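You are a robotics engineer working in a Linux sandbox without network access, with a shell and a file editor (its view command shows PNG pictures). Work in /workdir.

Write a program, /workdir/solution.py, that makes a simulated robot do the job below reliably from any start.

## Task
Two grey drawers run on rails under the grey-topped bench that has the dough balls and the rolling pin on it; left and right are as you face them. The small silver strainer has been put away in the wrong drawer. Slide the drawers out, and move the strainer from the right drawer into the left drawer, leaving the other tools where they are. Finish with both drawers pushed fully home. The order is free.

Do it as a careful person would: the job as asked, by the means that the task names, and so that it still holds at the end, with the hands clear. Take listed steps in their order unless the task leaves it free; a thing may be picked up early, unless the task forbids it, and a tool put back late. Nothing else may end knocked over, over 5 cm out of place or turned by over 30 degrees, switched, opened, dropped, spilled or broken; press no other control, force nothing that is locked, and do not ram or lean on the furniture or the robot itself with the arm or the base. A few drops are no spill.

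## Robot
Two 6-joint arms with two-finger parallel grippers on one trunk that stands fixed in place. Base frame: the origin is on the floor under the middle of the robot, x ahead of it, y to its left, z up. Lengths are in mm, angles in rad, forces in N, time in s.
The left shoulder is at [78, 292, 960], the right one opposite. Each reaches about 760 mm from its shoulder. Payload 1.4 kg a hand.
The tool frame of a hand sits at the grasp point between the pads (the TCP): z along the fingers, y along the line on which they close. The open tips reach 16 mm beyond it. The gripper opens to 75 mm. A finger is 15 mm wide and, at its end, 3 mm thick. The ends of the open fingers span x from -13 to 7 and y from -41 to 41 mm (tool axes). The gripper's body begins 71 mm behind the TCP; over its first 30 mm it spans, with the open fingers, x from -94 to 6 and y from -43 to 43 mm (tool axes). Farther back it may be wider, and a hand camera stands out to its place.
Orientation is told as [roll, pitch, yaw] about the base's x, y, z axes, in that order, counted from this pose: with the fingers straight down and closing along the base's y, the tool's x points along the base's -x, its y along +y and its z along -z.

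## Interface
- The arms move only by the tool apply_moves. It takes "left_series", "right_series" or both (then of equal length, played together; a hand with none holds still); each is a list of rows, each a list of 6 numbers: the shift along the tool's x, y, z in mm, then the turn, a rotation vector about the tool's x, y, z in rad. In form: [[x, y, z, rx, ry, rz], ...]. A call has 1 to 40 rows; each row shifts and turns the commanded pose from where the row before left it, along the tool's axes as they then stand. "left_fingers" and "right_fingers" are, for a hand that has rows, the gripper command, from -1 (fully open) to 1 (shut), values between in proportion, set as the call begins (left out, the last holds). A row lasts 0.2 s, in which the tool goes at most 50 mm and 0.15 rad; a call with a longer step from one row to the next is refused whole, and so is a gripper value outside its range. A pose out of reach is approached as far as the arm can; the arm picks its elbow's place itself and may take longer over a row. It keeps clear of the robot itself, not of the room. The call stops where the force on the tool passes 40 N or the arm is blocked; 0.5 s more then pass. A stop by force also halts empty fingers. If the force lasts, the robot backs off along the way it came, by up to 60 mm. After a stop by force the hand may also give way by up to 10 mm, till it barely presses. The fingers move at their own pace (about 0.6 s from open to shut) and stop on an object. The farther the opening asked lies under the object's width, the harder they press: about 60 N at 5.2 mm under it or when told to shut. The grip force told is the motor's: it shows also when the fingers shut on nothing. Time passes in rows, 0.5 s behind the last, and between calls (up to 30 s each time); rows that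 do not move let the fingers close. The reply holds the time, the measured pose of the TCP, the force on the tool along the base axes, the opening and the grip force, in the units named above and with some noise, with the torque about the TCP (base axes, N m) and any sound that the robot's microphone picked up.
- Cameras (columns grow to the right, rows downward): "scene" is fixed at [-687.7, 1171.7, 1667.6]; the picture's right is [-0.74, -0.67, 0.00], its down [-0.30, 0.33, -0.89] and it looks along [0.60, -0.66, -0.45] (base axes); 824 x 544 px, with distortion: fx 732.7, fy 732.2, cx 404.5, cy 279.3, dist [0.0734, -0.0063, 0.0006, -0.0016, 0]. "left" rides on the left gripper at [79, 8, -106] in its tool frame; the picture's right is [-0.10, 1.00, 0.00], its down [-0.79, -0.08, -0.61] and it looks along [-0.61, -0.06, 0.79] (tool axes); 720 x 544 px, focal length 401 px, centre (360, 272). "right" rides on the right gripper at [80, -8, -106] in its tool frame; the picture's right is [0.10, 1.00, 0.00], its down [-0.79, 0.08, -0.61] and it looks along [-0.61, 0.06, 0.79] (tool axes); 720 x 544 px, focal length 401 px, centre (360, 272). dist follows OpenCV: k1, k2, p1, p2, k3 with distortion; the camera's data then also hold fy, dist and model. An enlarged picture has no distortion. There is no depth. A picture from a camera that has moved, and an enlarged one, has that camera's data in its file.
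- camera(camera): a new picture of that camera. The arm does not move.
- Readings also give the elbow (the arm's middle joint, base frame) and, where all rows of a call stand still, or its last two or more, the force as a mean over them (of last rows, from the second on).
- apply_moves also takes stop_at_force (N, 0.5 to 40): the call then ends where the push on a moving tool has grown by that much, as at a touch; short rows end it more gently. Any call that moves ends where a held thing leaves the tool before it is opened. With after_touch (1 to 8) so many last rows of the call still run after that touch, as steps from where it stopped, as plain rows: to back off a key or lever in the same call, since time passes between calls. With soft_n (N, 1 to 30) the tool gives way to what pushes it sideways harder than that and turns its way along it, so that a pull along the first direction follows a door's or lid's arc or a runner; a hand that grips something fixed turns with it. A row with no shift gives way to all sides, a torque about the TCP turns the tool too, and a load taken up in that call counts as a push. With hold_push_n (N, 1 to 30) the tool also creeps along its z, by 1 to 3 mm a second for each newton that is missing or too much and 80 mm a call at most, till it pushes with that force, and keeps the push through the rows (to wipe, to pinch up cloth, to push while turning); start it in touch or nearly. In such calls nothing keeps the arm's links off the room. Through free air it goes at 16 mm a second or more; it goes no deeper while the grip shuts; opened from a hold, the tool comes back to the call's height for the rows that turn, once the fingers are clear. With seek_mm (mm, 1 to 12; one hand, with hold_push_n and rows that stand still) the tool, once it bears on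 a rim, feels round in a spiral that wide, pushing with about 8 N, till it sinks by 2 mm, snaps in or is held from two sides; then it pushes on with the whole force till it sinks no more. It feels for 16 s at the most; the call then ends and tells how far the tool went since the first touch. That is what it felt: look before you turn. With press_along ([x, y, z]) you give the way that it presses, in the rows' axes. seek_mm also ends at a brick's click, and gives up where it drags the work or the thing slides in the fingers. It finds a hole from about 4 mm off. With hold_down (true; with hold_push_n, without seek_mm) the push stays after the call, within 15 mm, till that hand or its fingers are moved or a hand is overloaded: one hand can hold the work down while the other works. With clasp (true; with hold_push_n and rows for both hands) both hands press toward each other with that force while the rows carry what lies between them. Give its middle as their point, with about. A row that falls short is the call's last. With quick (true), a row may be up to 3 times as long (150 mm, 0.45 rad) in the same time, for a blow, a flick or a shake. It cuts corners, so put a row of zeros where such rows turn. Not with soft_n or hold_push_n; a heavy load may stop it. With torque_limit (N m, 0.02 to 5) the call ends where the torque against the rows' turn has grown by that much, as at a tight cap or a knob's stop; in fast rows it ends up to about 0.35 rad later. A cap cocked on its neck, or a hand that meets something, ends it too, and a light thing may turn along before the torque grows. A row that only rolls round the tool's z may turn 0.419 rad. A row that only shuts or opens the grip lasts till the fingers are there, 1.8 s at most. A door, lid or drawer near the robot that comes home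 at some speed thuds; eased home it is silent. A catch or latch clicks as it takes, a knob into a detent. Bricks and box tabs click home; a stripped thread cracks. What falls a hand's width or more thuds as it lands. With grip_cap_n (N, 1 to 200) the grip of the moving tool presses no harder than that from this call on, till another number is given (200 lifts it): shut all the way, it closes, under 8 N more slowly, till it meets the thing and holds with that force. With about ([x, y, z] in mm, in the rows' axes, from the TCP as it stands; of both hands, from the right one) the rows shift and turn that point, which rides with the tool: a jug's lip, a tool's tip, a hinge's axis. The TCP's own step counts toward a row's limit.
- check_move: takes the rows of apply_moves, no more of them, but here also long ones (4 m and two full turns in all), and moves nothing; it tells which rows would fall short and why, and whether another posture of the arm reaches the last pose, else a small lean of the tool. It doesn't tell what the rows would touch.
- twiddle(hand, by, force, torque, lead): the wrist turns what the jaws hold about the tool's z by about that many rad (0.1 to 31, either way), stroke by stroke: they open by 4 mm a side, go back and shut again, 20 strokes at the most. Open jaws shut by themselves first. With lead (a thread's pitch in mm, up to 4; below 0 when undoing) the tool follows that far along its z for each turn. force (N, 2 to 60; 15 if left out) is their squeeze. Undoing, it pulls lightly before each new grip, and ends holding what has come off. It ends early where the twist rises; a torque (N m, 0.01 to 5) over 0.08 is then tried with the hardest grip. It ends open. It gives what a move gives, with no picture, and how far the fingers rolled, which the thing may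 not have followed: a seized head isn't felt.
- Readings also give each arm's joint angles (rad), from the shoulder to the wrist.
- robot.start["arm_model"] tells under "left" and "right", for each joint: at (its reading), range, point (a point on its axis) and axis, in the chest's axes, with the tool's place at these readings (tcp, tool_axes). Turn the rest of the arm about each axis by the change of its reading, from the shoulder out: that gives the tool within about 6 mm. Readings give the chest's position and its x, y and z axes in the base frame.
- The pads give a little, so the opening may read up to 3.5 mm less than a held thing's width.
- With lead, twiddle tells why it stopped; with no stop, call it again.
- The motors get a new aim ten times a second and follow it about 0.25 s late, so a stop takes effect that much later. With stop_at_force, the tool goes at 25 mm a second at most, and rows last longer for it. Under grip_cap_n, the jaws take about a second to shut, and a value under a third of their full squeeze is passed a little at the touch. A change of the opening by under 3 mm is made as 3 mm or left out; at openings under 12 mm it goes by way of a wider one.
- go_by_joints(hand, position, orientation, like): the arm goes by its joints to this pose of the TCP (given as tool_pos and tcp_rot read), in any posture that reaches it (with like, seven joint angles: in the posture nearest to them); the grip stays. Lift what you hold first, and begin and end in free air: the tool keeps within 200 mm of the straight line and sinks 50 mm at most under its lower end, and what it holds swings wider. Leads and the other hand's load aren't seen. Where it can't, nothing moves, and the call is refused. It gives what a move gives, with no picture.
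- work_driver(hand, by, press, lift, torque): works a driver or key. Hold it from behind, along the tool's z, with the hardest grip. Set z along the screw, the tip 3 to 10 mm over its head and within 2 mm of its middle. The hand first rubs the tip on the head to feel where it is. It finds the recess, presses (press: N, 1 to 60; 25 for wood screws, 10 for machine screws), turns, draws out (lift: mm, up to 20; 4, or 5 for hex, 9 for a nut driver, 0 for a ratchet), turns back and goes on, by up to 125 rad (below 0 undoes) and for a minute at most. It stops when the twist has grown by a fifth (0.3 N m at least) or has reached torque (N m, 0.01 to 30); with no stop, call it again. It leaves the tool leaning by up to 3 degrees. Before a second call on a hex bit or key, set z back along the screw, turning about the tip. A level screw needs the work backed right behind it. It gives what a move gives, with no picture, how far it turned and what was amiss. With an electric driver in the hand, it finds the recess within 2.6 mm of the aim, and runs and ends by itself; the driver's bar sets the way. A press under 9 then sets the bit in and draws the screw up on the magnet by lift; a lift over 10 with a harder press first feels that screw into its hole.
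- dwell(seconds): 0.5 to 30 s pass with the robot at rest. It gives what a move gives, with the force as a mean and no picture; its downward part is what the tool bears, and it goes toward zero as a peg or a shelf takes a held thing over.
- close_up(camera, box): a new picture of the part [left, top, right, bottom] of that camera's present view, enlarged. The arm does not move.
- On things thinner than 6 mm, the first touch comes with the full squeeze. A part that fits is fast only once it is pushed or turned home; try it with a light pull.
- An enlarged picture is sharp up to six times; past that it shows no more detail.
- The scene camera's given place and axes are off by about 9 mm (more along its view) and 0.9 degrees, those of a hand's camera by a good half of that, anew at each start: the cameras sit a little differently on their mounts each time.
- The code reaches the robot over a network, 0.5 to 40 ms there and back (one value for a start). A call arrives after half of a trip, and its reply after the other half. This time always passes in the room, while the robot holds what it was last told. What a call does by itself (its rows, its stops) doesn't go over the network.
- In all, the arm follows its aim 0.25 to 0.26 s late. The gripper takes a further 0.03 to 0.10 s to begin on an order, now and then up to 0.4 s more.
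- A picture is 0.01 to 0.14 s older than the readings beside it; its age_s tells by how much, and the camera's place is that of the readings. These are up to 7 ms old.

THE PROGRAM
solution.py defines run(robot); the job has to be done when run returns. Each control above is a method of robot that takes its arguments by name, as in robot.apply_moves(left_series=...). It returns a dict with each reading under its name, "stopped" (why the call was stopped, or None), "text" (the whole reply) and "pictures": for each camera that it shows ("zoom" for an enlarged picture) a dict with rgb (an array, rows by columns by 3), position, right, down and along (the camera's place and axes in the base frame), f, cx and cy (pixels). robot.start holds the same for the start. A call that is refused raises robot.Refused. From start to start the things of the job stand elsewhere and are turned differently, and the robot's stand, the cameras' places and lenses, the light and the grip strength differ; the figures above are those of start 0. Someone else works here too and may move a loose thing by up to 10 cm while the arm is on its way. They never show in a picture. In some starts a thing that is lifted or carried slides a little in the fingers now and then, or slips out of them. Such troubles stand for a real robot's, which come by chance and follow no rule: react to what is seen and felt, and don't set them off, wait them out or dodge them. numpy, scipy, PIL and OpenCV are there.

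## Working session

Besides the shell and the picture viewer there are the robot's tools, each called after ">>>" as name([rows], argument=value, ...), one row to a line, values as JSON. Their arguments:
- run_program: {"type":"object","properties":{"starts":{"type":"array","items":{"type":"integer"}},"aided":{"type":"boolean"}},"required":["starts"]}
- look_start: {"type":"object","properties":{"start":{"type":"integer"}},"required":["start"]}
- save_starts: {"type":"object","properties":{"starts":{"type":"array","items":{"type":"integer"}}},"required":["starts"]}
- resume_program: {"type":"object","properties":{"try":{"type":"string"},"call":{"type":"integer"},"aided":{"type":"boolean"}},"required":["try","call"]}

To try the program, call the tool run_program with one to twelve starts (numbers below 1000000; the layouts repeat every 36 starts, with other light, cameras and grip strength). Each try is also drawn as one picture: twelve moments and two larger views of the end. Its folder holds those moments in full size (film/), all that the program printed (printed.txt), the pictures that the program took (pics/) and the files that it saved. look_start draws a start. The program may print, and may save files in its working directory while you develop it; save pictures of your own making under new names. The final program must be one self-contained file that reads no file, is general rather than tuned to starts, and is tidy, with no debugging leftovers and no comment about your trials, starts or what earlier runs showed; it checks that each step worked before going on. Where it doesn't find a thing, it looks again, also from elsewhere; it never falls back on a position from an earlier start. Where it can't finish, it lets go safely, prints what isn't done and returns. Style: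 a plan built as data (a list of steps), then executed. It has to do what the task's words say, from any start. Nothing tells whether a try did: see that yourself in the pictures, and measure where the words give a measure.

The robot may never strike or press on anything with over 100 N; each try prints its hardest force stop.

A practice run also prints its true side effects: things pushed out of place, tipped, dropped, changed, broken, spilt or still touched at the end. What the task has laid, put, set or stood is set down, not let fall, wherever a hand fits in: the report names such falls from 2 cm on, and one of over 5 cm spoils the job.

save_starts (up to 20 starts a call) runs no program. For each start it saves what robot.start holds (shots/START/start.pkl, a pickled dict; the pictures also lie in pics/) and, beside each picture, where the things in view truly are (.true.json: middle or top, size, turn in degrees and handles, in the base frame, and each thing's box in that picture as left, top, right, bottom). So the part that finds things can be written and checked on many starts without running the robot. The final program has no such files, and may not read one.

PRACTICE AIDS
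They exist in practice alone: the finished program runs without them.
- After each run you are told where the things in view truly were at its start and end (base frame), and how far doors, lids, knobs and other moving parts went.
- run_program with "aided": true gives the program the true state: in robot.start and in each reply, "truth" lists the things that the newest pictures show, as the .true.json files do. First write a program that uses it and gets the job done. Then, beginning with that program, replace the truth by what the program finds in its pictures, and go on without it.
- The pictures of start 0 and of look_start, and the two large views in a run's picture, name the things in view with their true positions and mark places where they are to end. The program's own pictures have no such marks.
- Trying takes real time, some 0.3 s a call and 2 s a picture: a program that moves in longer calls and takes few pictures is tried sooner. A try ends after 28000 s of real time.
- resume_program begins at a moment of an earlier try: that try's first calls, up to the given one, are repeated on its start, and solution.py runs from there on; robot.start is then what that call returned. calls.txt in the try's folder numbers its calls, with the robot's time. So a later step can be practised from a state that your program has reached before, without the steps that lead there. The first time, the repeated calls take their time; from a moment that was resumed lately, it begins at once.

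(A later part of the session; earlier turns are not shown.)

```bash
cd /workdir; for r in 024_start1020 024_start1031 024_start110; do echo == $r; awk '/^STROKE/{f=($0 ~ /front/)} /^LOOK/&&f{print substr($0,1,150)} f&&!/^LOOK/{print substr($0,1,175)}' runs/$r/log.txt | grep -v "^  . [0-9.]* [12] .*op 5[56]" | head -75; done
```

```text
== 024_start1020
STROKE right 320.0 ('right', 'front', array([90.,  0.,  0.]), 320.0) 0.5s
  r 51.7 4 [-189.8 -178.8  788.1] lag [ 0.   0.8 -3.8] [-0.1  0.3  0.1] F [ 2.3  1.1 -1.3] op 56.4 0.1
  r 52.5 0 [-189.8 -179.3  787.8] lag [ 0.  -0.5 -0.3] [-0.1  0.1  0. ] F [-0.6  0.1  0.3] op 56.4 0.1
  r 55.7 12 [-105.1 -180.5  851.5] lag [-0.8 -0.5  3.5] [ 0.2 -0.6 -0.1] F [-8.8 -6.2  0.6] op 56.4 0.0
LOOK 9 right good [0, 58, 28] 0.81 0.81 corr [-1.8  4.7  1.4] [-0.2 -0.1  0.2] off [0.  2.7 0. ] slides [  0.  147.6] [0.0, 145.0] [614.0, -64.0, 720.
  follow miss [0.7 0.  0.7]
  r 64.9 4 [-102.  -180.5  787.5] lag [3.3 1.7 5.8] [ 0.4 -0.9 -0.1] F [0.8 1.3 2.3] op 18.8 52.9
  r 68.7 16 [-200.6 -176.3  788.9] lag [57.1  5.6  7.2] [  1.7 -11.    0.2] F [14.6 -3.3 -0.5] op 19.6 52.4
  r 70.5 6 [-261.  -176.   789.1] lag [50.5  5.9  7.4] [  1.  -10.6   0.1] F [15.1 -3.2  0.1] op 19.6 53.6
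  r 71.9 5 [-263.3 -175.8  789. ] lag [61.6  6.1  7.3] [  1.  -10.6   0.1] F [15.  -1.7 -0.7] op 19.6 53.0 EXTRA ["right hand out of reach, approached as far as the arm can: r
  r 72.8 2 [-263.4 -175.8  789. ] lag [67.   6.   7.3] [  1.  -10.6   0.1] F [15.2 -2.3 -0.4] op 19.6 52.7 EXTRA ["right hand out of reach, approached as far as the arm can: r
  SHORT
  r 73.6 0 [-259.2 -177.   789.3] lag [ 4.2 -1.2  0.3] [-0.2 -0.9 -0.1] F [ 0.6 -1.4  2.4] op 19.6 52.5
DRAG (array([-1., -0., -0.]), np.float64(172.39020126805684)) {'to_stop': np.False_} stopped False [-259.2 -177.   789.3]
  r 75.2 4 [-261.2 -177.5  789.1] lag [ 2.2 -1.7  0.1] [-0.2 -0.2 -0.1] F [ 0.1  0.  -1. ] op 49.6 0.1
  r 78.0 11 [-262.3 -179.4  844.7] lag [-1.1 -1.9 -4.4] [-1.   0.4  0. ] F [-0.4  0.1 -2.4] op 49.6 0.0
LOOK 10 right good [4, 59, 13] 0.86 0.90 corr [-0.5 -2.6  0.2] [-0.2  0.4 -0.2] off [ 0.6  5.4 -0.2] slides [  0.  302.6] [0.0, 296.2] [463.0, -64.0, 
STROKE left 320.0 ('left', 'front', array([-90.,   5.,   0.]), 320.0) 0.6s
  l 114.3 4 [-152.6  175.4  794.4] lag [ 1.4 -1.6 -0.8] [-0.2 -0.1 -0. ] F [ 1.6 -0.2 -2.5] op 56.2 0.0
  l 115.0 0 [-152.5  175.7  794.3] lag [ 0.1  0.3 -0.1] [0. 0. 0.] F [-0.1  0.5  0. ] op 56.2 0.0
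  l 117.8 10 [-77.2 178.8 853.2] lag [ 1.2 -1.2  5.5] [ 0.  -0.6 -0. ] F [ 0.8 -1.   1.8] op 56.2 0.1
LOOK 13 left good [78, 3, 35] 0.77 0.77 corr [-1.4 -2.3  2.6] [-0.1  0.6 -0.7] off [ 1.1 -2.9 -4.1] slides [117.7 302.6] [115.7, 296.2] [463.0, -64.0,
  follow miss [ 1.7 -0.1  1.2]
  l 127.2 4 [-74.2 180.2 787.4] lag [ 1.2 -0.9  4. ] [-0.  -0.4  0.1] F [-2.2 -1.8  0.9] op 19.6 53.0
  l 131.7 19 [-213.3  177.4  789. ] lag [44.4 -3.8  5.6] [-1.4 -8.6 -0.3] F [19.6  3.9 -7.9] op 20.9 53.2
  l 133.2 5 [-260.1  176.8  788.9] lag [40.8 -4.4  5.5] [-0.7 -8.3 -0. ] F [17.5  7.5 -6.6] op 20.7 53.0
  l 135.0 6 [-269.6  176.8  789. ] lag [47.7 -4.5  5.6] [-0.5 -8.3 -0. ] F [16.8  6.9 -7.4] op 20.7 53.4
  l 136.2 3 [-269.7  176.8  789. ] lag [54.5 -4.5  5.6] [-0.5 -8.3 -0. ] F [17.2  7.6 -6.6] op 20.7 53.3
  l 137.4 3 [-269.7  176.8  789. ] lag [61.4 -4.5  5.6] [-0.5 -8.3 -0. ] F [16.6  7.3 -6.3] op 20.7 53.0
  l 138.2 0 [-266.7  177.9  789.3] lag [3.  1.1 0.3] [ 0.3 -0.6  0.1] F [ 1.2  1.4 -0.1] op 20.7 53.7
DRAG (array([-1., -0., -0.]), np.float64(202.29350092666212)) {'to_stop': np.False_} stopped True [-266.7  177.9  789.3]
  l 139.9 4 [-266.7  177.8  789.3] lag [3.  1.  0.3] [ 0.3 -0.6  0.1] F [ 1.4  1.  -0.1] op 49.8 0.0
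  l 142.7 11 [-273.3  179.3  846.3] lag [-1.4  1.5 -2.8] [ 0.5  0.5 -0. ] F [ 0.7 -0.1 -1.3] op 49.8 0.1
LOOK 14 left good [86, 0, 10] 0.90 0.88 corr [ 0.4  0.2 -2.6] [ 0.   0.2 -0.3] off [ 0.7 -3.1 -1.4] slides [309.4 302.6] [305.6, 296.2] [463.0, -64.0,
  l 144.6 0 [-272.6  179.6  843.9] lag [0.3 0.1 0.3] [-0.  -0.1 -0. ] F [-0.3 -0.7  0.4] op 49.8 0.1
  l 148.9 18 [-221.6  178.4  951.5] lag [-2.  -1.6 -0.6] [ 0.2 -0.2 -0.7] F [-3.3 -1.2 -2.3] op 49.8 0.0
  l 150.5 4 [-220.8  178.6  951.9] lag [-1.2 -1.4 -0.2] [ 0.3  0.1 -0.6] F [-2.4 -0.8 -1.5] op 74.7 0.1
LOOK 15 left good [56, 11, 130] 0.86 0.86 corr [ 1.1 -2.3  1.9] [-0.4 -0.1  0.4] off [-0.4 -0.8 -3.3] slides [308.3 302.6] [305.6, 296.2] [463.0, -64.
  l 152.0 0 [-219.7  176.1  953.9] lag [ 0.  -0.2  0.1] [-0.   0.  -0.2] F [ 0.8 -0.7  0.6] op 74.7 0.0
  l 154.1 7 [-212.7  250.2  930.9] lag [1.4 0.4 2.6] [ 0.6 -0.3  0.1] F [ 2.  -0.9  2. ] op 74.7 0.0
LOOK 16 left good [101, 18, 68] 0.82 0.82 corr [1.5 0.3 0. ] [ 0.1 -0.3 -0.2] off [-1.9 -1.1 -3.3] slides [307.1 302.6] [305.6, 296.2] [463.0, -64.0, 
  l 155.6 0 [-211.3  250.4  931. ] lag [-0.1 -0.2  0.1] [0. 0. 0.] F [-0.1 -0.1 -0.4] op 74.7 0.0
  l 157.7 7 [-126.5  181.3  918.3] lag [-1.3  1.3  1. ] [-0.3 -0.  -0.1] F [-5.9  2.2 -2.3] op 74.7 0.1
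LOOK 17 left good [0, 0, 112] 0.79 0.79 corr [ 0.4  1.8 -0.9] [-0.3  0.1 -0.2] off [-2.3 -2.9 -2.4] slides [307.1 302.6] [305.6, 296.2] [463.0, -64.0,
  l 159.2 0 [-125.3  183.6  917.5] lag [0.8 0.5 0.1] [-0.2 -0.1  0.1] F [ 2.4 -0.2  0.6] op 74.7 0.0
  l 161.9 10 [-219.7  118.8  954.8] lag [3.8 1.7 0. ] [ 0.2 -0.3  0.1] F [4.1 0.1 1.4] op 74.7 0.1
LOOK 18 left good [109, 0, 105] 0.89 0.89 corr [-1.  -0.5  1.6] [-0.7  0.1  0.1] off [-1.3 -2.4 -4. ] slides [306.8 302.6] [305.6, 296.2] [463.0, -64.
  l 163.9 0 [-220.4  118.8  956.2] lag [ 0.3  0.5 -0.2] [0.  0.1 0.1] F [-0.4  0.   0.7] op 74.7 0.0
  l 168.2 18 [-254.1  326.9 1031. ] lag [ 0.7 -3.1 -3. ] [-0.1 -0.5 -0. ] F [-0.7 -1.3 -0.4] op 74.7 0.1
  r 169.0 0 [-253.  -536.7 1029.5] lag [ 1.4 -0.4 -0.4] [0. 0. 0.] F [ 3.3 -1.4  1.2] op 49.6 0.0
  r 173.0 16 [-213.6 -182.   952.6] lag [-0.8 -2.   0.5] [ 0.2 -0.6 -0. ] F [-4.6 -4.3 -2.4] op 49.6 0.1
  r 174.9 4 [-213.  -182.5  952.4] lag [-0.2 -2.5  0.3] [ 0.1 -0.6 -0.2] F [-0.2  0.   0.4] op 74.7 0.1
LOOK 19 right good [6, 51, 121] 0.87 0.86 corr [ 1.9  2.9 -1.4] [-0.4 -0.2  0.2] off [-1.3  2.5  1.2] slides [306.8 301. ] [305.6, 296.2] [463.0, -64.
  r 176.5 0 [-211.1 -179.6  951. ] lag [0. 0. 0.] [0. 0. 0.] F [-0.1 -0.1 -0.5] op 74.7 0.0
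  r 179.0 9 [-215.  -119.   956.3] lag [ 1.7 -1.9  1.5] [-0.  -0.5  0.3] F [-0.1 -1.1  0.1] op 74.7 0.0
LOOK 20 right good [0, 107, 90] 0.82 0.82 corr [ 1.7 -2.  -1.4] [-0.1 -0.3 -0.1] off [-3.   4.5  2.6] slides [306.8 299.8] [305.6, 296.2] [463.0, -64.
  r 180.5 0 [-212.9 -121.5  954.9] lag [ 0.4 -0.5  0. ] [-0.  -0.  -0.1] F [-0.9 -1.1 -0.8] op 74.7 0.1
  r 182.6 7 [-114.6 -204.2  964.3] lag [-1.2 -0.5  0.8] [-0.4 -0.3 -0.1] F [-9.  -2.1 -2.9] op 74.7 0.1
LOOK 21 right good [0, 12, 114] 0.81 0.81 corr [-2.2  3.8  1.5] [0.1 0.8 0.1] off [-0.8  0.7  1.1] slides [306.8 299.8] [305.6, 296.2] [463.0, -64.0, 
  r 184.0 0 [-116.5 -200.1  966.3] lag [0.4 0.3 0.5] [ 0.1 -0.1 -0. ] F [-3.3  0.1 -0.2] op 74.7 0.0
  r 187.8 15 [-207.1 -250.   927.3] lag [ 0.1 -0.2 -1. ] [-0.1  0.8 -0.4] F [3.  0.6 0.8] op 74.7 0.2
LOOK 22 right good [24, 101, 68] 0.84 0.84 corr [-1.6 -0.6  0.8] [ 0.2 -0.1  0.3] off [0.8 1.3 0.3] slides [306.8 299.1] [305.6, 296.2] [463.0, -64.0,
STRAINER [15, 16, 17, 18] [ 70.8  75.8 730.1] -101 [13.5 -0.5 55.7] [ 0.1 -0. ] 0.24 0.28 2.2s
STRAINER [15, 16, 17, 18] [ 13.5  79.2 698. ] -1 [  0.3   0.1 -57.3] [ 0.3 -0.3] 0.24 0.26 0.8s
STRAINER [19, 20, 21, 22] [ -13.9 -162.1  731. ] 2 [14.   0.2 55.6] [ 1.  -0.2] 0.72 0.72 2.3s
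STRAINER [19, 20, 21, 22] [  -9.  -161.8  712.7] 3 [  6.1   0.7 -57. ] [11.7  0.5] 0.55 0.55 0.8s
TRANSFER 1.51 left width 14 [-57.8   0.    6.8] z [ 2.6  0.  -9.7] out [-50.   0.  55.] to [-21.8 228.  730. ] 0 in [-25.   0.  70.] 5.2s
  r 202.0 0 [-209.2 -250.8  927.9] lag [-0.4 -0.1 -0.2] [0.  0.2 0. ] F [-0.5 -0.1  0.3] op 74.7 0.0
  r 205.9 16 [-254.1 -532.7 1029. ] lag [-0.8  1.1 -0.7] [ 0.3 -0.2 -0.2] F [-4.8  4.1 -4.4] op 74.7 0.1
  l 206.7 0 [-253.6  327.4 1031.5] lag [0.5 0.5 0.5] [ 0.  -0.2  0.2] F [0.9 1.  0. ] op 74.7 0.1
  l 209.6 11 [-104.4  229.2  839.5] lag [0.2 1.2 4.5] [-0.1 -0.6  0. ] F [-3.8  0.2  0.8] op 74.7 0.1
LOOK 23 left good [0, 0, 97] 0.83 0.83 corr [-1.4 -1.9 -0.7] [ 0.8 -0.6 -0.8] off [ 0.1 -0.6 -3.2] slides [306.8 299.1] [305.6, 296.2] [463.0, -64.0, 
  l 211.1 0 [-105.8  227.7  838.8] lag [0.  0.4 0.1] [-0.1  0.   0.1] F [-0.6  0.1 -0.4] op 74.7 0.0
  l 215.2 16 [-120.2 -162.2  838.6] lag [1.3 2.4 3.2] [-0.5 -0.2 -0.1] F [-0.1  1.8 -0.3] op 74.7 0.1
LOOK 24 left good [0, 0, 70] 0.42 0.56 corr [-11.5  13.7 -12.7] [ 0.6 -3.3  2.4] off [ 11.6 -14.3   9.5] slides [306.8 299.1] [305.6, 296.2] [463.0, -
== 024_start1031
STROKE right 320.0 ('right', 'front', array([90.,  0.,  0.]), 320.0) 0.6s
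  r 49.9 4 [-187.  -179.9  789. ] lag [ 0.6  0.3 -3. ] [-0.1  0.4  0.3] F [ 1.9  1.4 -1.5] op 56.6 0.0
  r 50.6 0 [-186.8 -180.7  788.9] lag [ 0.2 -0.8 -0.1] [-0.1  0.1  0. ] F [0.  0.6 0.1] op 56.6 0.0
  r 53.9 12 [-103.6 -179.9  850.8] lag [-0.7  0.1  2.8] [ 0.2 -0.6  0.1] F [-8.1 -5.2 -0.4] op 56.6 0.0
LOOK 9 right good [0, 49, 19] 0.77 0.81 corr [-0.9  6.4 -1.1] [-0.1 -1.4 -0.9] off [-2.6  2.8 -0.1] slides [  0.  146.5] [0.0, 145.6] [627.0, -75.0, 7
  r 56.7 3 [-102.3 -179.3  829.2] lag [0.7 2.6 6.1] [ 0.6 -0.7  0.4] F [0.5 0.8 1.4] op 56.6 0.0
  follow miss [ 0.2  0.1 -0.6]
  r 62.0 4 [-101.1 -180.4  787.1] lag [2.4 3.  5.5] [ 0.6 -0.9  0.2] F [0.2 0.1 3.6] op 18.9 53.7
  r 65.7 16 [-204.4 -176.5  787.6] lag [52.6  6.9  6. ] [  2.  -10.5   0.4] F [14.6 -0.8  0. ] op 19.6 54.0
  r 67.4 6 [-259.3 -176.4  787.7] lag [47.9  7.   6.1] [  1.5 -10.2   0.3] F [13.7 -0.5 -0.6] op 19.6 53.4
  r 69.2 6 [-268.1 -176.3  787.4] lag [54.4  7.1  5.8] [  1.4 -10.2   0.3] F [13.8 -2.5 -0.1] op 19.6 53.9
  r 70.3 3 [-268.2 -176.4  787.4] lag [60.9  7.   5.8] [  1.4 -10.2   0.3] F [14.1 -2.5  0.2] op 19.6 53.8
  r 71.4 3 [-268.2 -176.4  787.4] lag [67.3  7.   5.8] [  1.4 -10.2   0.3] F [14.  -2.5 -0.2] op 19.6 54.1
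  r 72.1 0 [-264.4 -176.9  787.9] lag [ 3.8 -0.5  0.5] [-0.1 -0.9 -0.2] F [2.3 3.2 0.7] op 19.6 54.3
DRAG (array([-1., -0., -0.]), np.float64(173.51039655479264)) {'to_stop': np.False_} stopped True [-264.4 -176.9  787.9]
  r 73.7 4 [-265.9 -177.3  787.5] lag [ 2.3 -0.9  0.1] [-0.2 -0.4 -0.3] F [ 0.6 -2.   0. ] op 49.7 0.1
  r 76.4 11 [-267.6 -180.   843.3] lag [-1.7 -2.7 -4.2] [-0.7  0.2  0.2] F [-0.5 -0.2 -1.6] op 49.7 0.0
LOOK 10 right good [0, 44, 4] 0.75 0.80 corr [ -1.9   4.1 -10.1] [-0.9 -0.1 -0.1] off [-0.7 -1.3 10. ] slides [  0.  307.8] [0.0, 303.2] [470.0, -75.0
STROKE left 320.0 ('left', 'front', array([-90.,   0.,   0.]), 320.0) 0.6s
  l 110.7 4 [-152.8  176.6  798.7] lag [ 2.2 -0.9 -1.1] [-0.3 -0.  -0.1] F [ 3.   0.1 -2.5] op 56.4 0.1
  l 111.4 0 [-152.8  176.9  798.4] lag [ 0.   0.3 -0.3] [-0.  -0.   0.1] F [-1.   0.6 -0.3] op 56.4 0.0
  l 114.3 11 [-76.7 179.8 850.1] lag [ 0.5 -0.2  2.1] [-0.  -0.8  0.2] F [-6.7  0.7 -1. ] op 56.4 0.0
LOOK 13 left good [58, 0, 39] 0.76 0.78 corr [ 0.7 -4.4  7.7] [-0.  -1.5  1.1] off [-1.8 -3.1 -3.9] slides [121.8 307.8] [118.9, 303.2] [470.0, -75.0,
  l 117.0 3 [-76.  177.7 839.8] lag [ 2.5 -1.   5.8] [-0.4 -0.9 -0.2] F [-0.3 -0.3  2. ] op 56.4 0.0
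  follow miss [ 0.3 -0.3  0.5]
  l 123.1 4 [-74.8 180.1 787.8] lag [ 5.4 -2.4  4.7] [-0.7 -1.3 -0.1] F [ 0.9 -0.5  2.1] op 18.9 54.2
  l 127.2 18 [-221.2  174.8  789.3] lag [37.3 -7.7  6.2] [-1.8 -7.1 -0.2] F [11.2  1.2 -0.1] op 20.0 53.9
  l 128.5 4 [-253.6  173.2  789.4] lag [36.7 -9.3  6.3] [-2.  -7.1 -0.1] F [11.3  3.4  0.2] op 20.0 54.2
  l 130.4 7 [-273.6  172.2  789.2] lag [ 36.2 -10.3   6.1] [-2.1 -7.1 -0.1] F [11.4  2.5  0. ] op 20.0 54.1
  l 131.2 0 [-270.5  172.9  789.7] lag [3.1 0.7 0.5] [ 0.1 -0.7  0.2] F [-1.5  0.1 -0.9] op 20.0 54.7
DRAG (array([-1., -0., -0.]), np.float64(198.24194657816696)) {'to_stop': np.False_} stopped False [-270.5  172.9  789.7]
  l 132.7 4 [-270.9  172.1  789.7] lag [ 2.7 -0.1  0.5] [ 0.1 -0.7  0.2] F [ 1.5  0.4 -0.5] op 50.1 0.0
  l 135.4 11 [-273.2  173.1  847.3] lag [-2.3  1.  -2.4] [ 0.3  0.5 -0. ] F [-2.9  0.8 -1.4] op 50.1 0.1
LOOK 14 left good [57, 0, 5] 0.80 0.85 corr [0.4 4.2 0.8] [ 0.   0.5 -0. ] off [-2.2 -7.3 -4.7] slides [315.  307.8] [310.6, 303.2] [470.0, -75.0, 720
STROKE left 0.0 ('left', 'front', array([-90.,  15.,  10.]), 165.66758811013187) 1.0s
  l 294.7 4 [-220.8  115.1  954.7] lag [ 1.6  0.8 -1.6] [ 0.   0.1 -0.1] F [ 2.6 -0.7  0.1] op 55.9 0.0
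  l 295.4 0 [-220.7  115.2  954.4] lag [ 0.1  0.1 -0.3] [-0.1  0.1 -0. ] F [-1.1  0.1 -0.5] op 55.9 0.0
  l 300.7 23 [-283.4  169.   845.1] lag [-0.3 -0.6  0.1] [-0.3  0.6  0.3] F [ 2.3 -2.5  1.1] op 55.9 0.1
LOOK 31 left good [62, 0, 23] 0.65 0.78 corr [4.4 5.6 3.1] [-0.9  1.2 -0.2] off [ -3.6 -10.   -4.1] slides [313.5 305.2] [310.6, 303.2] [439.0, 331.0,
  l 303.6 3 [-278.9  173.4  827.4] lag [ 1.1 -0.6  2.6] [ 0.1 -0.5 -0.1] F [-1.5 -0.4  1.2] op 55.9 0.0
  follow miss [-0.2 -0.2  0.6]
  l 308.9 4 [-272.5  180.1  787. ] lag [-1.3 -0.6  1.5] [ 0.1  0.3 -0.1] F [-0.8 -0.4  4.1] op 21.4 54.2
  l 310.4 4 [-271.1  179.   787.1] lag [ 0.1 -1.7  1.6] [-0.2  0.  -0.1] F [-0.7 -1.1  2.6] op 50.6 0.1
  l 312.9 10 [-289.1  170.   841.1] lag [-2.7  1.4 -3.1] [ 0.2  0.6 -0.1] F [ 1.3  0.5 -1.6] op 50.6 0.0
STROKE left 0.0 ('left', 'front', array([-90.,  15.,   0.]), 137.13466089824288) 1.0s
  l 315.4 4 [-289.4  170.2  841.2] lag [-3.   1.6 -3. ] [ 0.3  0.7 -0.1] F [ 0.5  1.2 -2.4] op 56.6 0.0
  l 316.1 0 [-289.5  170.2  841. ] lag [-0.1  0.  -0.2] [-0.1 -0.   0.1] F [0.5 0.2 0.5] op 56.6 0.1
  l 317.7 4 [-285.3  179.4  846.2] lag [-0.3 -0.6  0.3] [ 0.3  0.  -0.1] F [ 1.6 -3.2  1.3] op 56.6 0.1
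LOOK 32 left good [72, 0, 33] 0.81 0.81 corr [-2.9 -3.4 -5.5] [ 0.2 -0.4  0.1] off [-0.7 -6.5  1.3] slides [317.6 305.2] [310.7, 303.2] [439.0, 331.0,
  follow miss [ 0.7 -0.7 -0.1]
  l 325.6 4 [-273.6  179.6  787.5] lag [ 1.  -0.5  1.5] [ 0.1 -0.1  0.1] F [ 2.7 -0.8 -0.5] op 21.4 54.4
  l 327.1 4 [-273.5  179.5  787. ] lag [ 1.1 -0.6  1. ] [ 0.  -0.2  0.1] F [-1.3 -1.6  1.8] op 50.4 0.1
  l 329.6 10 [-291.5  180.1  841.8] lag [-2.5  0.6 -3.2] [ 0.1  0.5 -0. ] F [ 1.9  1.3 -1.9] op 50.4 0.1
STROKE left 0.0 ('left', 'front', array([-90.,  15.,  30.]), 178.65916755729882) 1.0s
  l 332.1 4 [-291.4  179.9  841.9] lag [-2.4  0.4 -3.1] [-0.   0.5 -0.1] F [ 1.8  1.2 -1.5] op 56.4 0.1
  l 332.8 0 [-291.5  180.1  841.8] lag [-0.1  0.2 -0.1] [0. 0. 0.] F [ 0.2  0.5 -0.3] op 56.4 0.0
  l 336.0 12 [-288.1  148.   839.7] lag [-1.1 -2.   1.5] [-0.8  0.1  0.2] F [ 0.3 -1.7  1.8] op 56.4 0.1
LOOK 33 left good [61, 0, 4] 0.72 0.73 corr [ 0.5 -2.   5.7] [-0.6  0.7  0.2] off [-1.2 -4.5 -4.4] slides [327.  305.2] [310.7, 303.2] [439.0, 331.0, 
  follow miss [ 0.1  0.1 -0.4]
  l 344.9 4 [-281.2  180.5  788.4] lag [ 1.6 -2.2  1.5] [-0.   0.7 -1.2] F [ 2.  -0.1  2.2] op 20.0 53.9
  l 348.0 13 [-184.9  185.7  789.9] lag [-30.4   3.    3. ] [ 1.1  6.7 -0.3] F [-12.   -1.9   8.5] op 18.9 54.2
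  l 349.3 4 [-153.8  185.9  790.1] lag [-31.3   3.2   3.2] [ 1.2  7.2 -0.3] F [-13.2   1.7   8.3] op 18.9 53.7
  l 351.2 7 [-133.7  186.8  790.6] lag [-32.2   4.1   3.7] [ 1.3  7.5 -0.3] F [-12.    0.9   8.2] op 18.9 54.1
  l 352.0 0 [-135.9  186.2  791.2] lag [-2.2 -0.6  0.6] [0.  0.6 0. ] F [-1.4  0.2  0.9] op 18.9 54.3
DRAG (array([1., 0., 0.]), np.float64(148.33320427100182)) {'to_stop': np.False_} stopped False [-135.9  186.2  791.2]
  l 353.5 4 [-134.1  186.   791.4] lag [-0.4 -0.8  0.8] [0. 0. 0.] F [ 0.3 -0.6  0.5] op 49.9 0.2
  l 356.2 11 [-150.7  157.9  835.4] lag [-3.1  1.9 -6.2] [ 0.   1.1 -0.1] F [ 0.7  0.3 -2.5] op 49.9 0.1
LOOK 34 left good [55, 0, 7] 0.67 0.70 corr [-0.3 -0.6  2.4] [ 1.3 -0.6  0.2] off [-0.8 -4.  -6.8] slides [180.8 305.2] [171.9, 303.2] [578.0, 331.0, 
STROKE right 0.0 ('right', 'front', array([90., 15.,  0.]), 147.66536004967287) 1.0s
  r 424.8 4 [-252.2 -532.5 1028.6] lag [ 0.   1.6 -0.7] [ 0.3 -0.1 -0.1] F [-0.5  0.4 -1.5] op 55.7 0.0
  l 425.5 0 [-45.4 179.6 783.6] lag [-0.9  0.6 -1.2] [0.1 0.2 0. ] F [-0.9 -0.3 -0.9] op 23.9 0.0
  l 430.3 20 [-253.6  333.1 1022.4] lag [-1.1 -0.6 -0.4] [ 0.3 -0.  -0.2] F [-3.2 -2.1 -3.4] op 23.9 0.0
  r 431.0 0 [-252.1 -532.6 1028.7] lag [ 0.1 -0.1  0.1] [-0.  -0.1  0. ] F [-0.7 -0.2 -1. ] op 55.7 0.0
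  r 435.4 18 [-279.1 -182.8  845.6] lag [-2.4 -2.8 -0.3] [-0.   0.3 -0.6] F [-1.  -4.2  0.8] op 55.7 0.0
LOOK 39 right good [4, 59, 18] 0.70 0.73 corr [0.1 2.1 1.2] [-0.2  0.8 -0.1] off [-2.   2.9 -0.6] slides [  0.8 309.4] [0.1, 303.2] [750.0, 331.0, 720
== 024_start110
STROKE left 320.0 ('left', 'front', array([-90.,   5.,   0.]), 320.0) 0.6s
  l 89.9 4 [-163.8  178.6  793.1] lag [ 0.6 -0.3 -2.4] [-0.2  0.3 -0.2] F [ 2.1 -0.1 -1.6] op 55.6 0.1
  l 90.6 0 [-163.8  178.8  792.9] lag [-0.1  0.1 -0.2] [0. 0. 0.] F [-1.  -0.1 -0.2] op 55.6 0.1
  l 93.3 10 [-80.4 179.9 853.3] lag [0.8 0.6 5.5] [ 0.6 -0.6  0.3] F [ 0.9 -1.3  2.3] op 55.6 0.0
LOOK 13 left good [80, 2, 36] 0.88 0.91 corr [ 0.6 -3.1 -5.4] [ 0.  -1.2 -0.2] off [1.4 5.2 3.6] slides [119.1 310.6] [118.8, 308.0] [672.0, 215.0, 72
  follow miss [-0.1  0.7 -0. ]
  l 101.3 4 [-74.4 180.8 786.9] lag [ 2.8 -0.8  3.6] [ 0.1 -0.6  0.1] F [2.4 0.4 2.3] op 18.8 55.3
  l 105.6 19 [-227.3  177.2  787. ] lag [25.3 16.3  3.7] [ 3.8 -5.1 -0.1] F [ 7.3 10.2 -0.1] op 19.2 54.9
  l 106.7 3 [-253.2  176.7  787.3] lag [27.3 17.4  4. ] [ 4.1 -5.2 -0.2] F [12.1 13.2 -1.8] op 19.2 54.8
  l 108.8 8 [-255.1  175.8  787.9] lag [42.4 30.9  4.6] [ 7.6 -8.4 -0.1] F [17.8 21.7 -8.5] op 20.8 55.4
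  l 111.1 0 [-251.2  176.3  788.8] lag [-0.1  0.4  0. ] [0.  0.  0.1] F [0.9 0.4 0.8] op 22.0 55.3
TROUBLE in run_rows the left arm was stopped: stopped in row 6 (left hand): the force on the tool passed its limit at 43 N (the readings are from after the stop); the commande
TROUBLE in command the left arm was stopped: stopped in row 6 (left hand): the force on the tool passed its limit at 43 N (the readings are from after the stop); the commanded
TROUBLE in drag the left arm was stopped: stopped in row 6 (left hand): the force on the tool passed its limit at 43 N (the readings are from after the stop); the commanded po
  l 112.6 4 [-251.   176.4  788.9] lag [0.  0.6 0.1] [ 0.  -0.   0.2] F [0.2 0.7 0.4] op 50.0 0.1
  l 115.5 12 [-256.6  179.5  845.7] lag [-2.5  2.  -3. ] [ 0.4  0.7 -0.2] F [-0.5  0.7 -1.9] op 50.0 0.0
```

```bash
cd /workdir; awk '/^LOOK 24/{f=1} f' runs/024_start1020/log.txt | cut -c1-210 | grep -v "^  . [0-9.]* [123] " | head -50; sed -n 90,200p dev/c_bench.py
```

```text
LOOK 24 left good [0, 0, 70] 0.42 0.56 corr [-11.5  13.7 -12.7] [ 0.6 -3.3  2.4] off [ 11.6 -14.3   9.5] slides [306.8 299.1] [305.6, 296.2] [463.0, -64.0, 720.0] 3.0 3 [694.0, 745.0]
  l 217.5 4 [-131.7 -148.6  825.7] lag [1.3 2.3 3. ] [-0.5 -0.1 -0.1] F [-3.2  4.1 -0.4] op 36.7 0.0
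  follow miss [-1.4 -1.5 -0.3]
PEEK 25 [-4.3  5.8 -1.8] [-0.2 -2.8 -0.9] 0.62 0.77 [305.6, 296.2] [463.0, -64.0, 720.0] 3.0 3 [694.0, 745.0]
  SIGHT True [ 3.9 -6.7  4.6]
  follow miss [ 0.4 -1.1  0.9]
PEEK 26 [ 2.   1.9 -2.1] [-0.  -2.3 -0.6] 0.52 0.74 [305.6, 296.2] [463.0, -64.0, 720.0] 3.0 3 [694.0, 745.0]
  SIGHT True [-2.3 -2.5  4.4]
  follow miss [-0.7  0.8 -1.3]
  l 234.8 4 [ -71.7 -164.3  716.4] lag [ 1.3 -2.3  8.4] [-0.2 -0.8  0.1] F [-3.   0.9  1.6] op 16.7 36.4
  l 235.6 0 [ -72.3 -165.4  716.5] lag [-0.6 -1.1  0.1] [-0.   0.1 -0.1] F [-2.5  3.   1.4] op 16.7 37.3
  follow miss [ 1.3 -1.   1.4]
  follow miss [ 1.2 -0.7 -0.2]
  follow miss [ 0.3 -0.9  0.6]
  follow miss [-0.8 -0.5  0.8]
  follow miss [-2.1 -1.9  0.9]
  follow miss [ 0.7 -0.2 -0.1]
  follow miss [-1.6  0.7 -0.4]
  follow miss [-0.5  0.7  1.7]
  l 277.5 0 [-80.8 228.9 717.9] lag [-0.7  0.2  0.2] [ 0.   0.1 -0. ] F [-1.8  0.2 -0.2] op 16.7 36.6
  l 279.1 4 [-80.7 229.2 717.8] lag [-0.6  0.5  0.1] [0.1 0.1 0.1] F [-1.4 -0.5  0.6] op 26.8 0.1
  follow miss [-1.7 -0.9 -1.5]
  l 288.3 0 [-106.4  226.6  833.2] lag [-0.1 -0.5 -0.3] [ 0.   0.1 -0.1] F [-0.2  0.2 -0.1] op 26.8 0.1
  l 290.6 8 [-218.4  181.   946.6] lag [-1.3  1.  -5.5] [-0.3  0.8 -0.2] F [-0.5  2.2 -3.1] op 26.8 0.0
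  l 292.8 4 [-218.4  181.4  946.5] lag [-1.3  1.4 -5.6] [-0.4  0.9 -0. ] F [ 0.  -1.  -0.9] op 75.0 0.1
LOOK 27 left good [68, 8, 97] 0.86 0.86 corr [0.5 0.7 0.3] [-0.6  0.2  0.4] off [-0.4 -1.3 -3.5] slides [307.1 299.1] [305.6, 296.2] [447.0, 329.0, 720.0] -1.0 3 [694.0, 745.0]
  l 294.4 0 [-217.8  182.1  946.8] lag [0. 0. 0.] [0. 0. 0.] F [-0.2  0.1 -0.4] op 75.0 0.1
  l 296.3 6 [-216.   250.9  955. ] lag [-1.5 -0.5 -0.4] [ 0.1 -0.2  0. ] F [-1.3 -1.5 -1.4] op 75.0 0.1
LOOK 28 left good [87, 34, 86] 0.79 0.80 corr [0.6 0.1 0.1] [ 0.1 -0.4  0.1] off [-1.  -1.4 -3.7] slides [307.3 299. ] [305.6, 296.2] [447.0, 329.0, 720.0] -1.0 3 [694.0, 745.0]
  l 298.0 0 [-215.4  250.9  955.3] lag [ 0.  -0.1  0.1] [0. 0. 0.] F [-0.6  0.5  0.6] op 75.0 0.0
  l 300.1 7 [-126.   182.6  919.1] lag [-3.4  2.6  1.8] [-0.   0.   0.2] F [-6.1  1.3  0. ] op 75.0 0.1
LOOK 29 left good [0, 0, 118] 0.84 0.84 corr [-0.   0.9 -0.4] [-0.2  0.3 -0.2] off [-1.  -2.3 -3.3] slides [307.3 299. ] [305.6, 296.2] [447.0, 329.0, 720.0] -1.0 3 [694.0, 745.0]
  l 301.6 0 [-126.   183.8  919. ] lag [0.  0.3 0.3] [-0.1  0.  -0. ] F [ 0.9 -0.8  0.1] op 75.0 0.1
  l 304.4 10 [-216.7  118.5  954.1] lag [ 4.3  1.4 -0.6] [ 0.2  0.  -0.1] F [6.3 1.2 1.8] op 75.0 0.0
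LOOK 30 left good [107, 0, 97] 0.86 0.87 corr [-0.4  0.6  1. ] [-0.6  0.   0.1] off [-0.6 -3.  -4.3] slides [307.3 299. ] [305.6, 296.2] [447.0, 329.0, 720.0] -1.0 3 [694.0, 745.0]
STRAINER [27, 28, 29, 30] [-30.8 232.8 732. ] -6 [13.9 -1.3 55.6] [2.  0.9] 0.42 0.44 2.4s
STRAINER [27, 28, 29, 30] [-19.8 227.6 700.4] -1 [ -4.3   0.6 -57.1] [ 0.5 13.2] 0.51 0.52 1.0s
STROKE left 0.0 ('left', 'front', array([-90.,  15.,   0.]), 168.49435219467114) 1.0s
  l 311.4 4 [-218.6  118.   955.7] lag [ 2.8  0.2 -0. ] [0.1 0.  0. ] F [2.6 0.1 0.5] op 56.0 0.0
  l 312.1 0 [-218.5  118.2  955.7] lag [0.1 0.2 0. ] [0.  0.  0.1] F [-0.5  0.7 -0.2] op 56.0 0.1
  l 318.2 26 [-278.2  180.   846.5] lag [0.6 0.  0.6] [0.2 0.4 0. ] F [ 3.7 -0.9  2.1] op 56.0 0.0
LOOK 31 left good [73, 3, 27] 0.74 0.74 corr [-1.1  2.  -2.5] [-0.5 -1.  -0.1] off [ 0.5 -4.9 -1.8] slides [307.3 299. ] [305.6, 296.2] [447.0, 329.0, 720.0] -1.0 3 [694.0, 745.0]
  follow miss [ 0.6 -0.3  1.1]
  l 326.6 4 [-265.7  180.4  787.8] lag [-1.7 -0.9  1.3] [-0.3  0.7  0.3] F [ 0.7 -1.   4.1] op 20.7 52.9
  l 329.6 12 [-220.4  182.6  784.4] lag [-75.2   1.6  -2.1] [ 0.6 15.6  0.5] F [-18.4  -3.5  21.7] op 19.2 53.0
  l 331.8 8 [-153.7  182.7  784.1] lag [-82.    1.7  -2.4] [ 1.  17.   0.6] F [-20.1  -1.5  14.9] op 19.6 53.0
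  l 334.1 9 [-126.3  182.9  784. ] lag [-81.3   2.   -2.5] [ 1.3 17.2  0.6] F [-19.9  -1.8  13.1] op 19.8 52.8
  l 335.0 0 [-129.5  181.2  784.7] lag [-3.2 -1.7  0.7] [-0.1  0.7 -0.1] F [ 2.1 -1.4  0.3] op 19.8 52.8
DRAG (array([1., 0., 0.]), np.float64(138.7680191879631)) {'to_stop': np.False_} stopped False [-129.5  181.2  784.7]
  l 336.5 4 [-129.4  181.7  784.6] lag [-3.1 -1.2  0.6] [-0.1  0.7  0. ] F [-3.8  0.4  1. ] op 49.8 0.1
        rotation = turn(fit_step(np.cross(turned, axes), off, weight, np.ones(3))) @ rotation
    return rotation


def edge_scorer(view, rotation, blur):
    """A function that tells how well edge points meet the picture's lines from many places."""
    normals, _ = line_planes(view)
    maps = []
    for axis in range(3):
        blank = np.ones(view.grey.shape, np.uint8)
        lines = view.lines[np.abs(normals @ rotation[axis]) < 0.03]
        cv2.polylines(blank, lines.round().astype(np.int32), False, 0)
        distance = np.minimum(cv2.distanceTransform(blank, cv2.DIST_L2, 3), 100)
        maps.append((np.exp(-0.5 * (distance / blur) ** 2) - 0.45) * view.clear)

    def score(points, axes, eyes):
        pixels = view.pixels(pose(rotation), points - eyes[:, None])
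        return sum(sample(maps[axis], pixels[:, axes == axis]).sum(-1) for axis in range(3))
    return score


@dataclass
class Fix:
    """A camera's pose in the bench frame, the drawers' slides, and how well the edges agree."""
    camera: np.ndarray
    slides: dict
    met: dict
    share: float

    @property
    def good(self):
        return self.share > 0.5 and sum(self.met.values()) > 40


def search_edges(view, guess, slides, slide_doubt, reach):
    """The camera's place within reach of its guessed one, and the drawers' slides within their
    doubt, at which the most edges meet lines."""
    score, slides = edge_scorer(view, guess[:3, :3], 2.5), dict(slides)
    eye, shifts = guess[:3, 3], grid(*[span(reach, 2.5)] * 3)
    for _ in range(2):
        gain = score(*edge_points(eye, slides)[:2], guess[:3, 3] + shifts)
        eye = guess[:3, 3] + shifts[np.argmax(gain - 10 * ((shifts / reach) ** 2).sum(-1))]
        for name, side in SIDE.items():
            points, axes, owners = edge_points(eye, slides)
            more = span(slide_doubt[name], 2)
            own = (owners == side) & (axes != 0)
            gain = score(points[own], axes[own], eye + more[:, None] * EX) - np.abs(more) / 10
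            slides[name] += more[np.argmax(gain)]
    return eye, slides


def nearest_lines(view, pixels, headings):
    """How far each pixel lies beside the nearest line with its heading, and that line's normal."""
    starts, lengths = view.lines[:, 0], line_planes(view)[1]
    ways = unit(view.lines[:, 1] - starts)
    normals = ways[:, ::-1] * (1, -1)
    along, off = [((pixels[:, None] - starts) * way).sum(-1) for way in (ways, normals)]
    parallel = np.abs(headings @ normals.T) < 0.03 + 1.5 / lengths
    off = np.where(parallel & (along > -3) & (along < lengths + 3), off, 99)
    nearest = np.abs(off).argmin(1)
    return off[np.arange(len(off)), nearest], normals[nearest]


def fit_edges(view, guess, slides, slide_doubt, reach=10.0):
    """Moves the camera from its guessed pose, and slides the drawers, till the edges fit. The
    unknowns are the camera's place in mm, its turn in mrad, and the two slides."""
    eye, slides = search_edges(view, guess, slides, slide_doubt, reach)
    camera = pose(guess[:3, :3], eye)
    doubt = np.r_[[0.4 * reach] * 3, [2] * 3, [min(slide_doubt[name], 3) + 0.01 for name in SIDE]]
    for width in (3, 3, 2, 2, 1.5, 1.5):
        points, axes, owners = edge_points(camera[:3, 3], slides)
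        pixels = view.pixels(camera, points)
        shown = sample(view.clear, pixels) > 0.5
        points, axes, owners, pixels = points[shown], axes[shown], owners[shown], pixels[shown]
        headings = unit(view.pixels(camera, points + np.eye(3)[axes]) - pixels)
        off, normals = nearest_lines(view, pixels, headings)
        motions = [-axis for axis in np.eye(3)]
        motions += [-np.cross(axis, points - camera[:3, 3]) / 1000 for axis in np.eye(3)]
        motions += [-EX * (owners == side)[:, None] for side in SIDE.values()]
        rates = np.transpose([((view.pixels(camera, points + motion) - pixels) * normals).sum(-1)
                              for motion in motions])
        turned = turn_vector(camera[:3, :3] @ guess[:3, :3].T)
        gone = np.r_[camera[:3, 3] - guess[:3, 3], 1000 * turned, 0, 0]
        step = fit_step(rates, off, np.exp(-0.25 * (off / width) ** 2) / 3, doubt, gone)
        camera = pose(turn(step[3:6] / 1000) @ camera[:3, :3], camera[:3, 3] + step[:3])
        slides = {name: slides[name] + more for name, more in zip(SIDE, step[6:])}
    close = np.abs(off) < 2
    met = {name: int((close & (owners == side) & (axes != 0)).sum()) for name, side in SIDE.items()}
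    return Fix(camera, slides, {**met, "rest": int(close.sum()) - sum(met.values())},
               close.sum() / max(len(close), 1))


def find_bench(view):
    """Searches a picture for the two shut drawers, wherever they are before the camera."""
    read = view.tool @ view.mount
    squared = square_up(view, read[:3, :3], 45)
    found = []
    for quarter in (-90, 0, 90):
        rotation = about(EZ, quarter) @ squared
        if rotation[0, 2] < 0.2:
            continue
        height = view.tool[2, 3] + (rotation @ view.mount[:3, :3].T @ view.mount[:3, 3])[2]
        eyes = grid(np.arange(-750, -140, 8), span(800, 10), (height,))
        points, axes, _ = edge_points(np.array([-350, 0, height]), SHUT)
        score = edge_scorer(view, rotation, 5)(points[::2], axes[::2], eyes)
        found.append(fit_edges(view, pose(rotation, eyes[np.argmax(score)]), SHUT, SHUT))
    return max(found, key=lambda fix: fix.share * (fix.met["left"] + fix.met["right"]))
```

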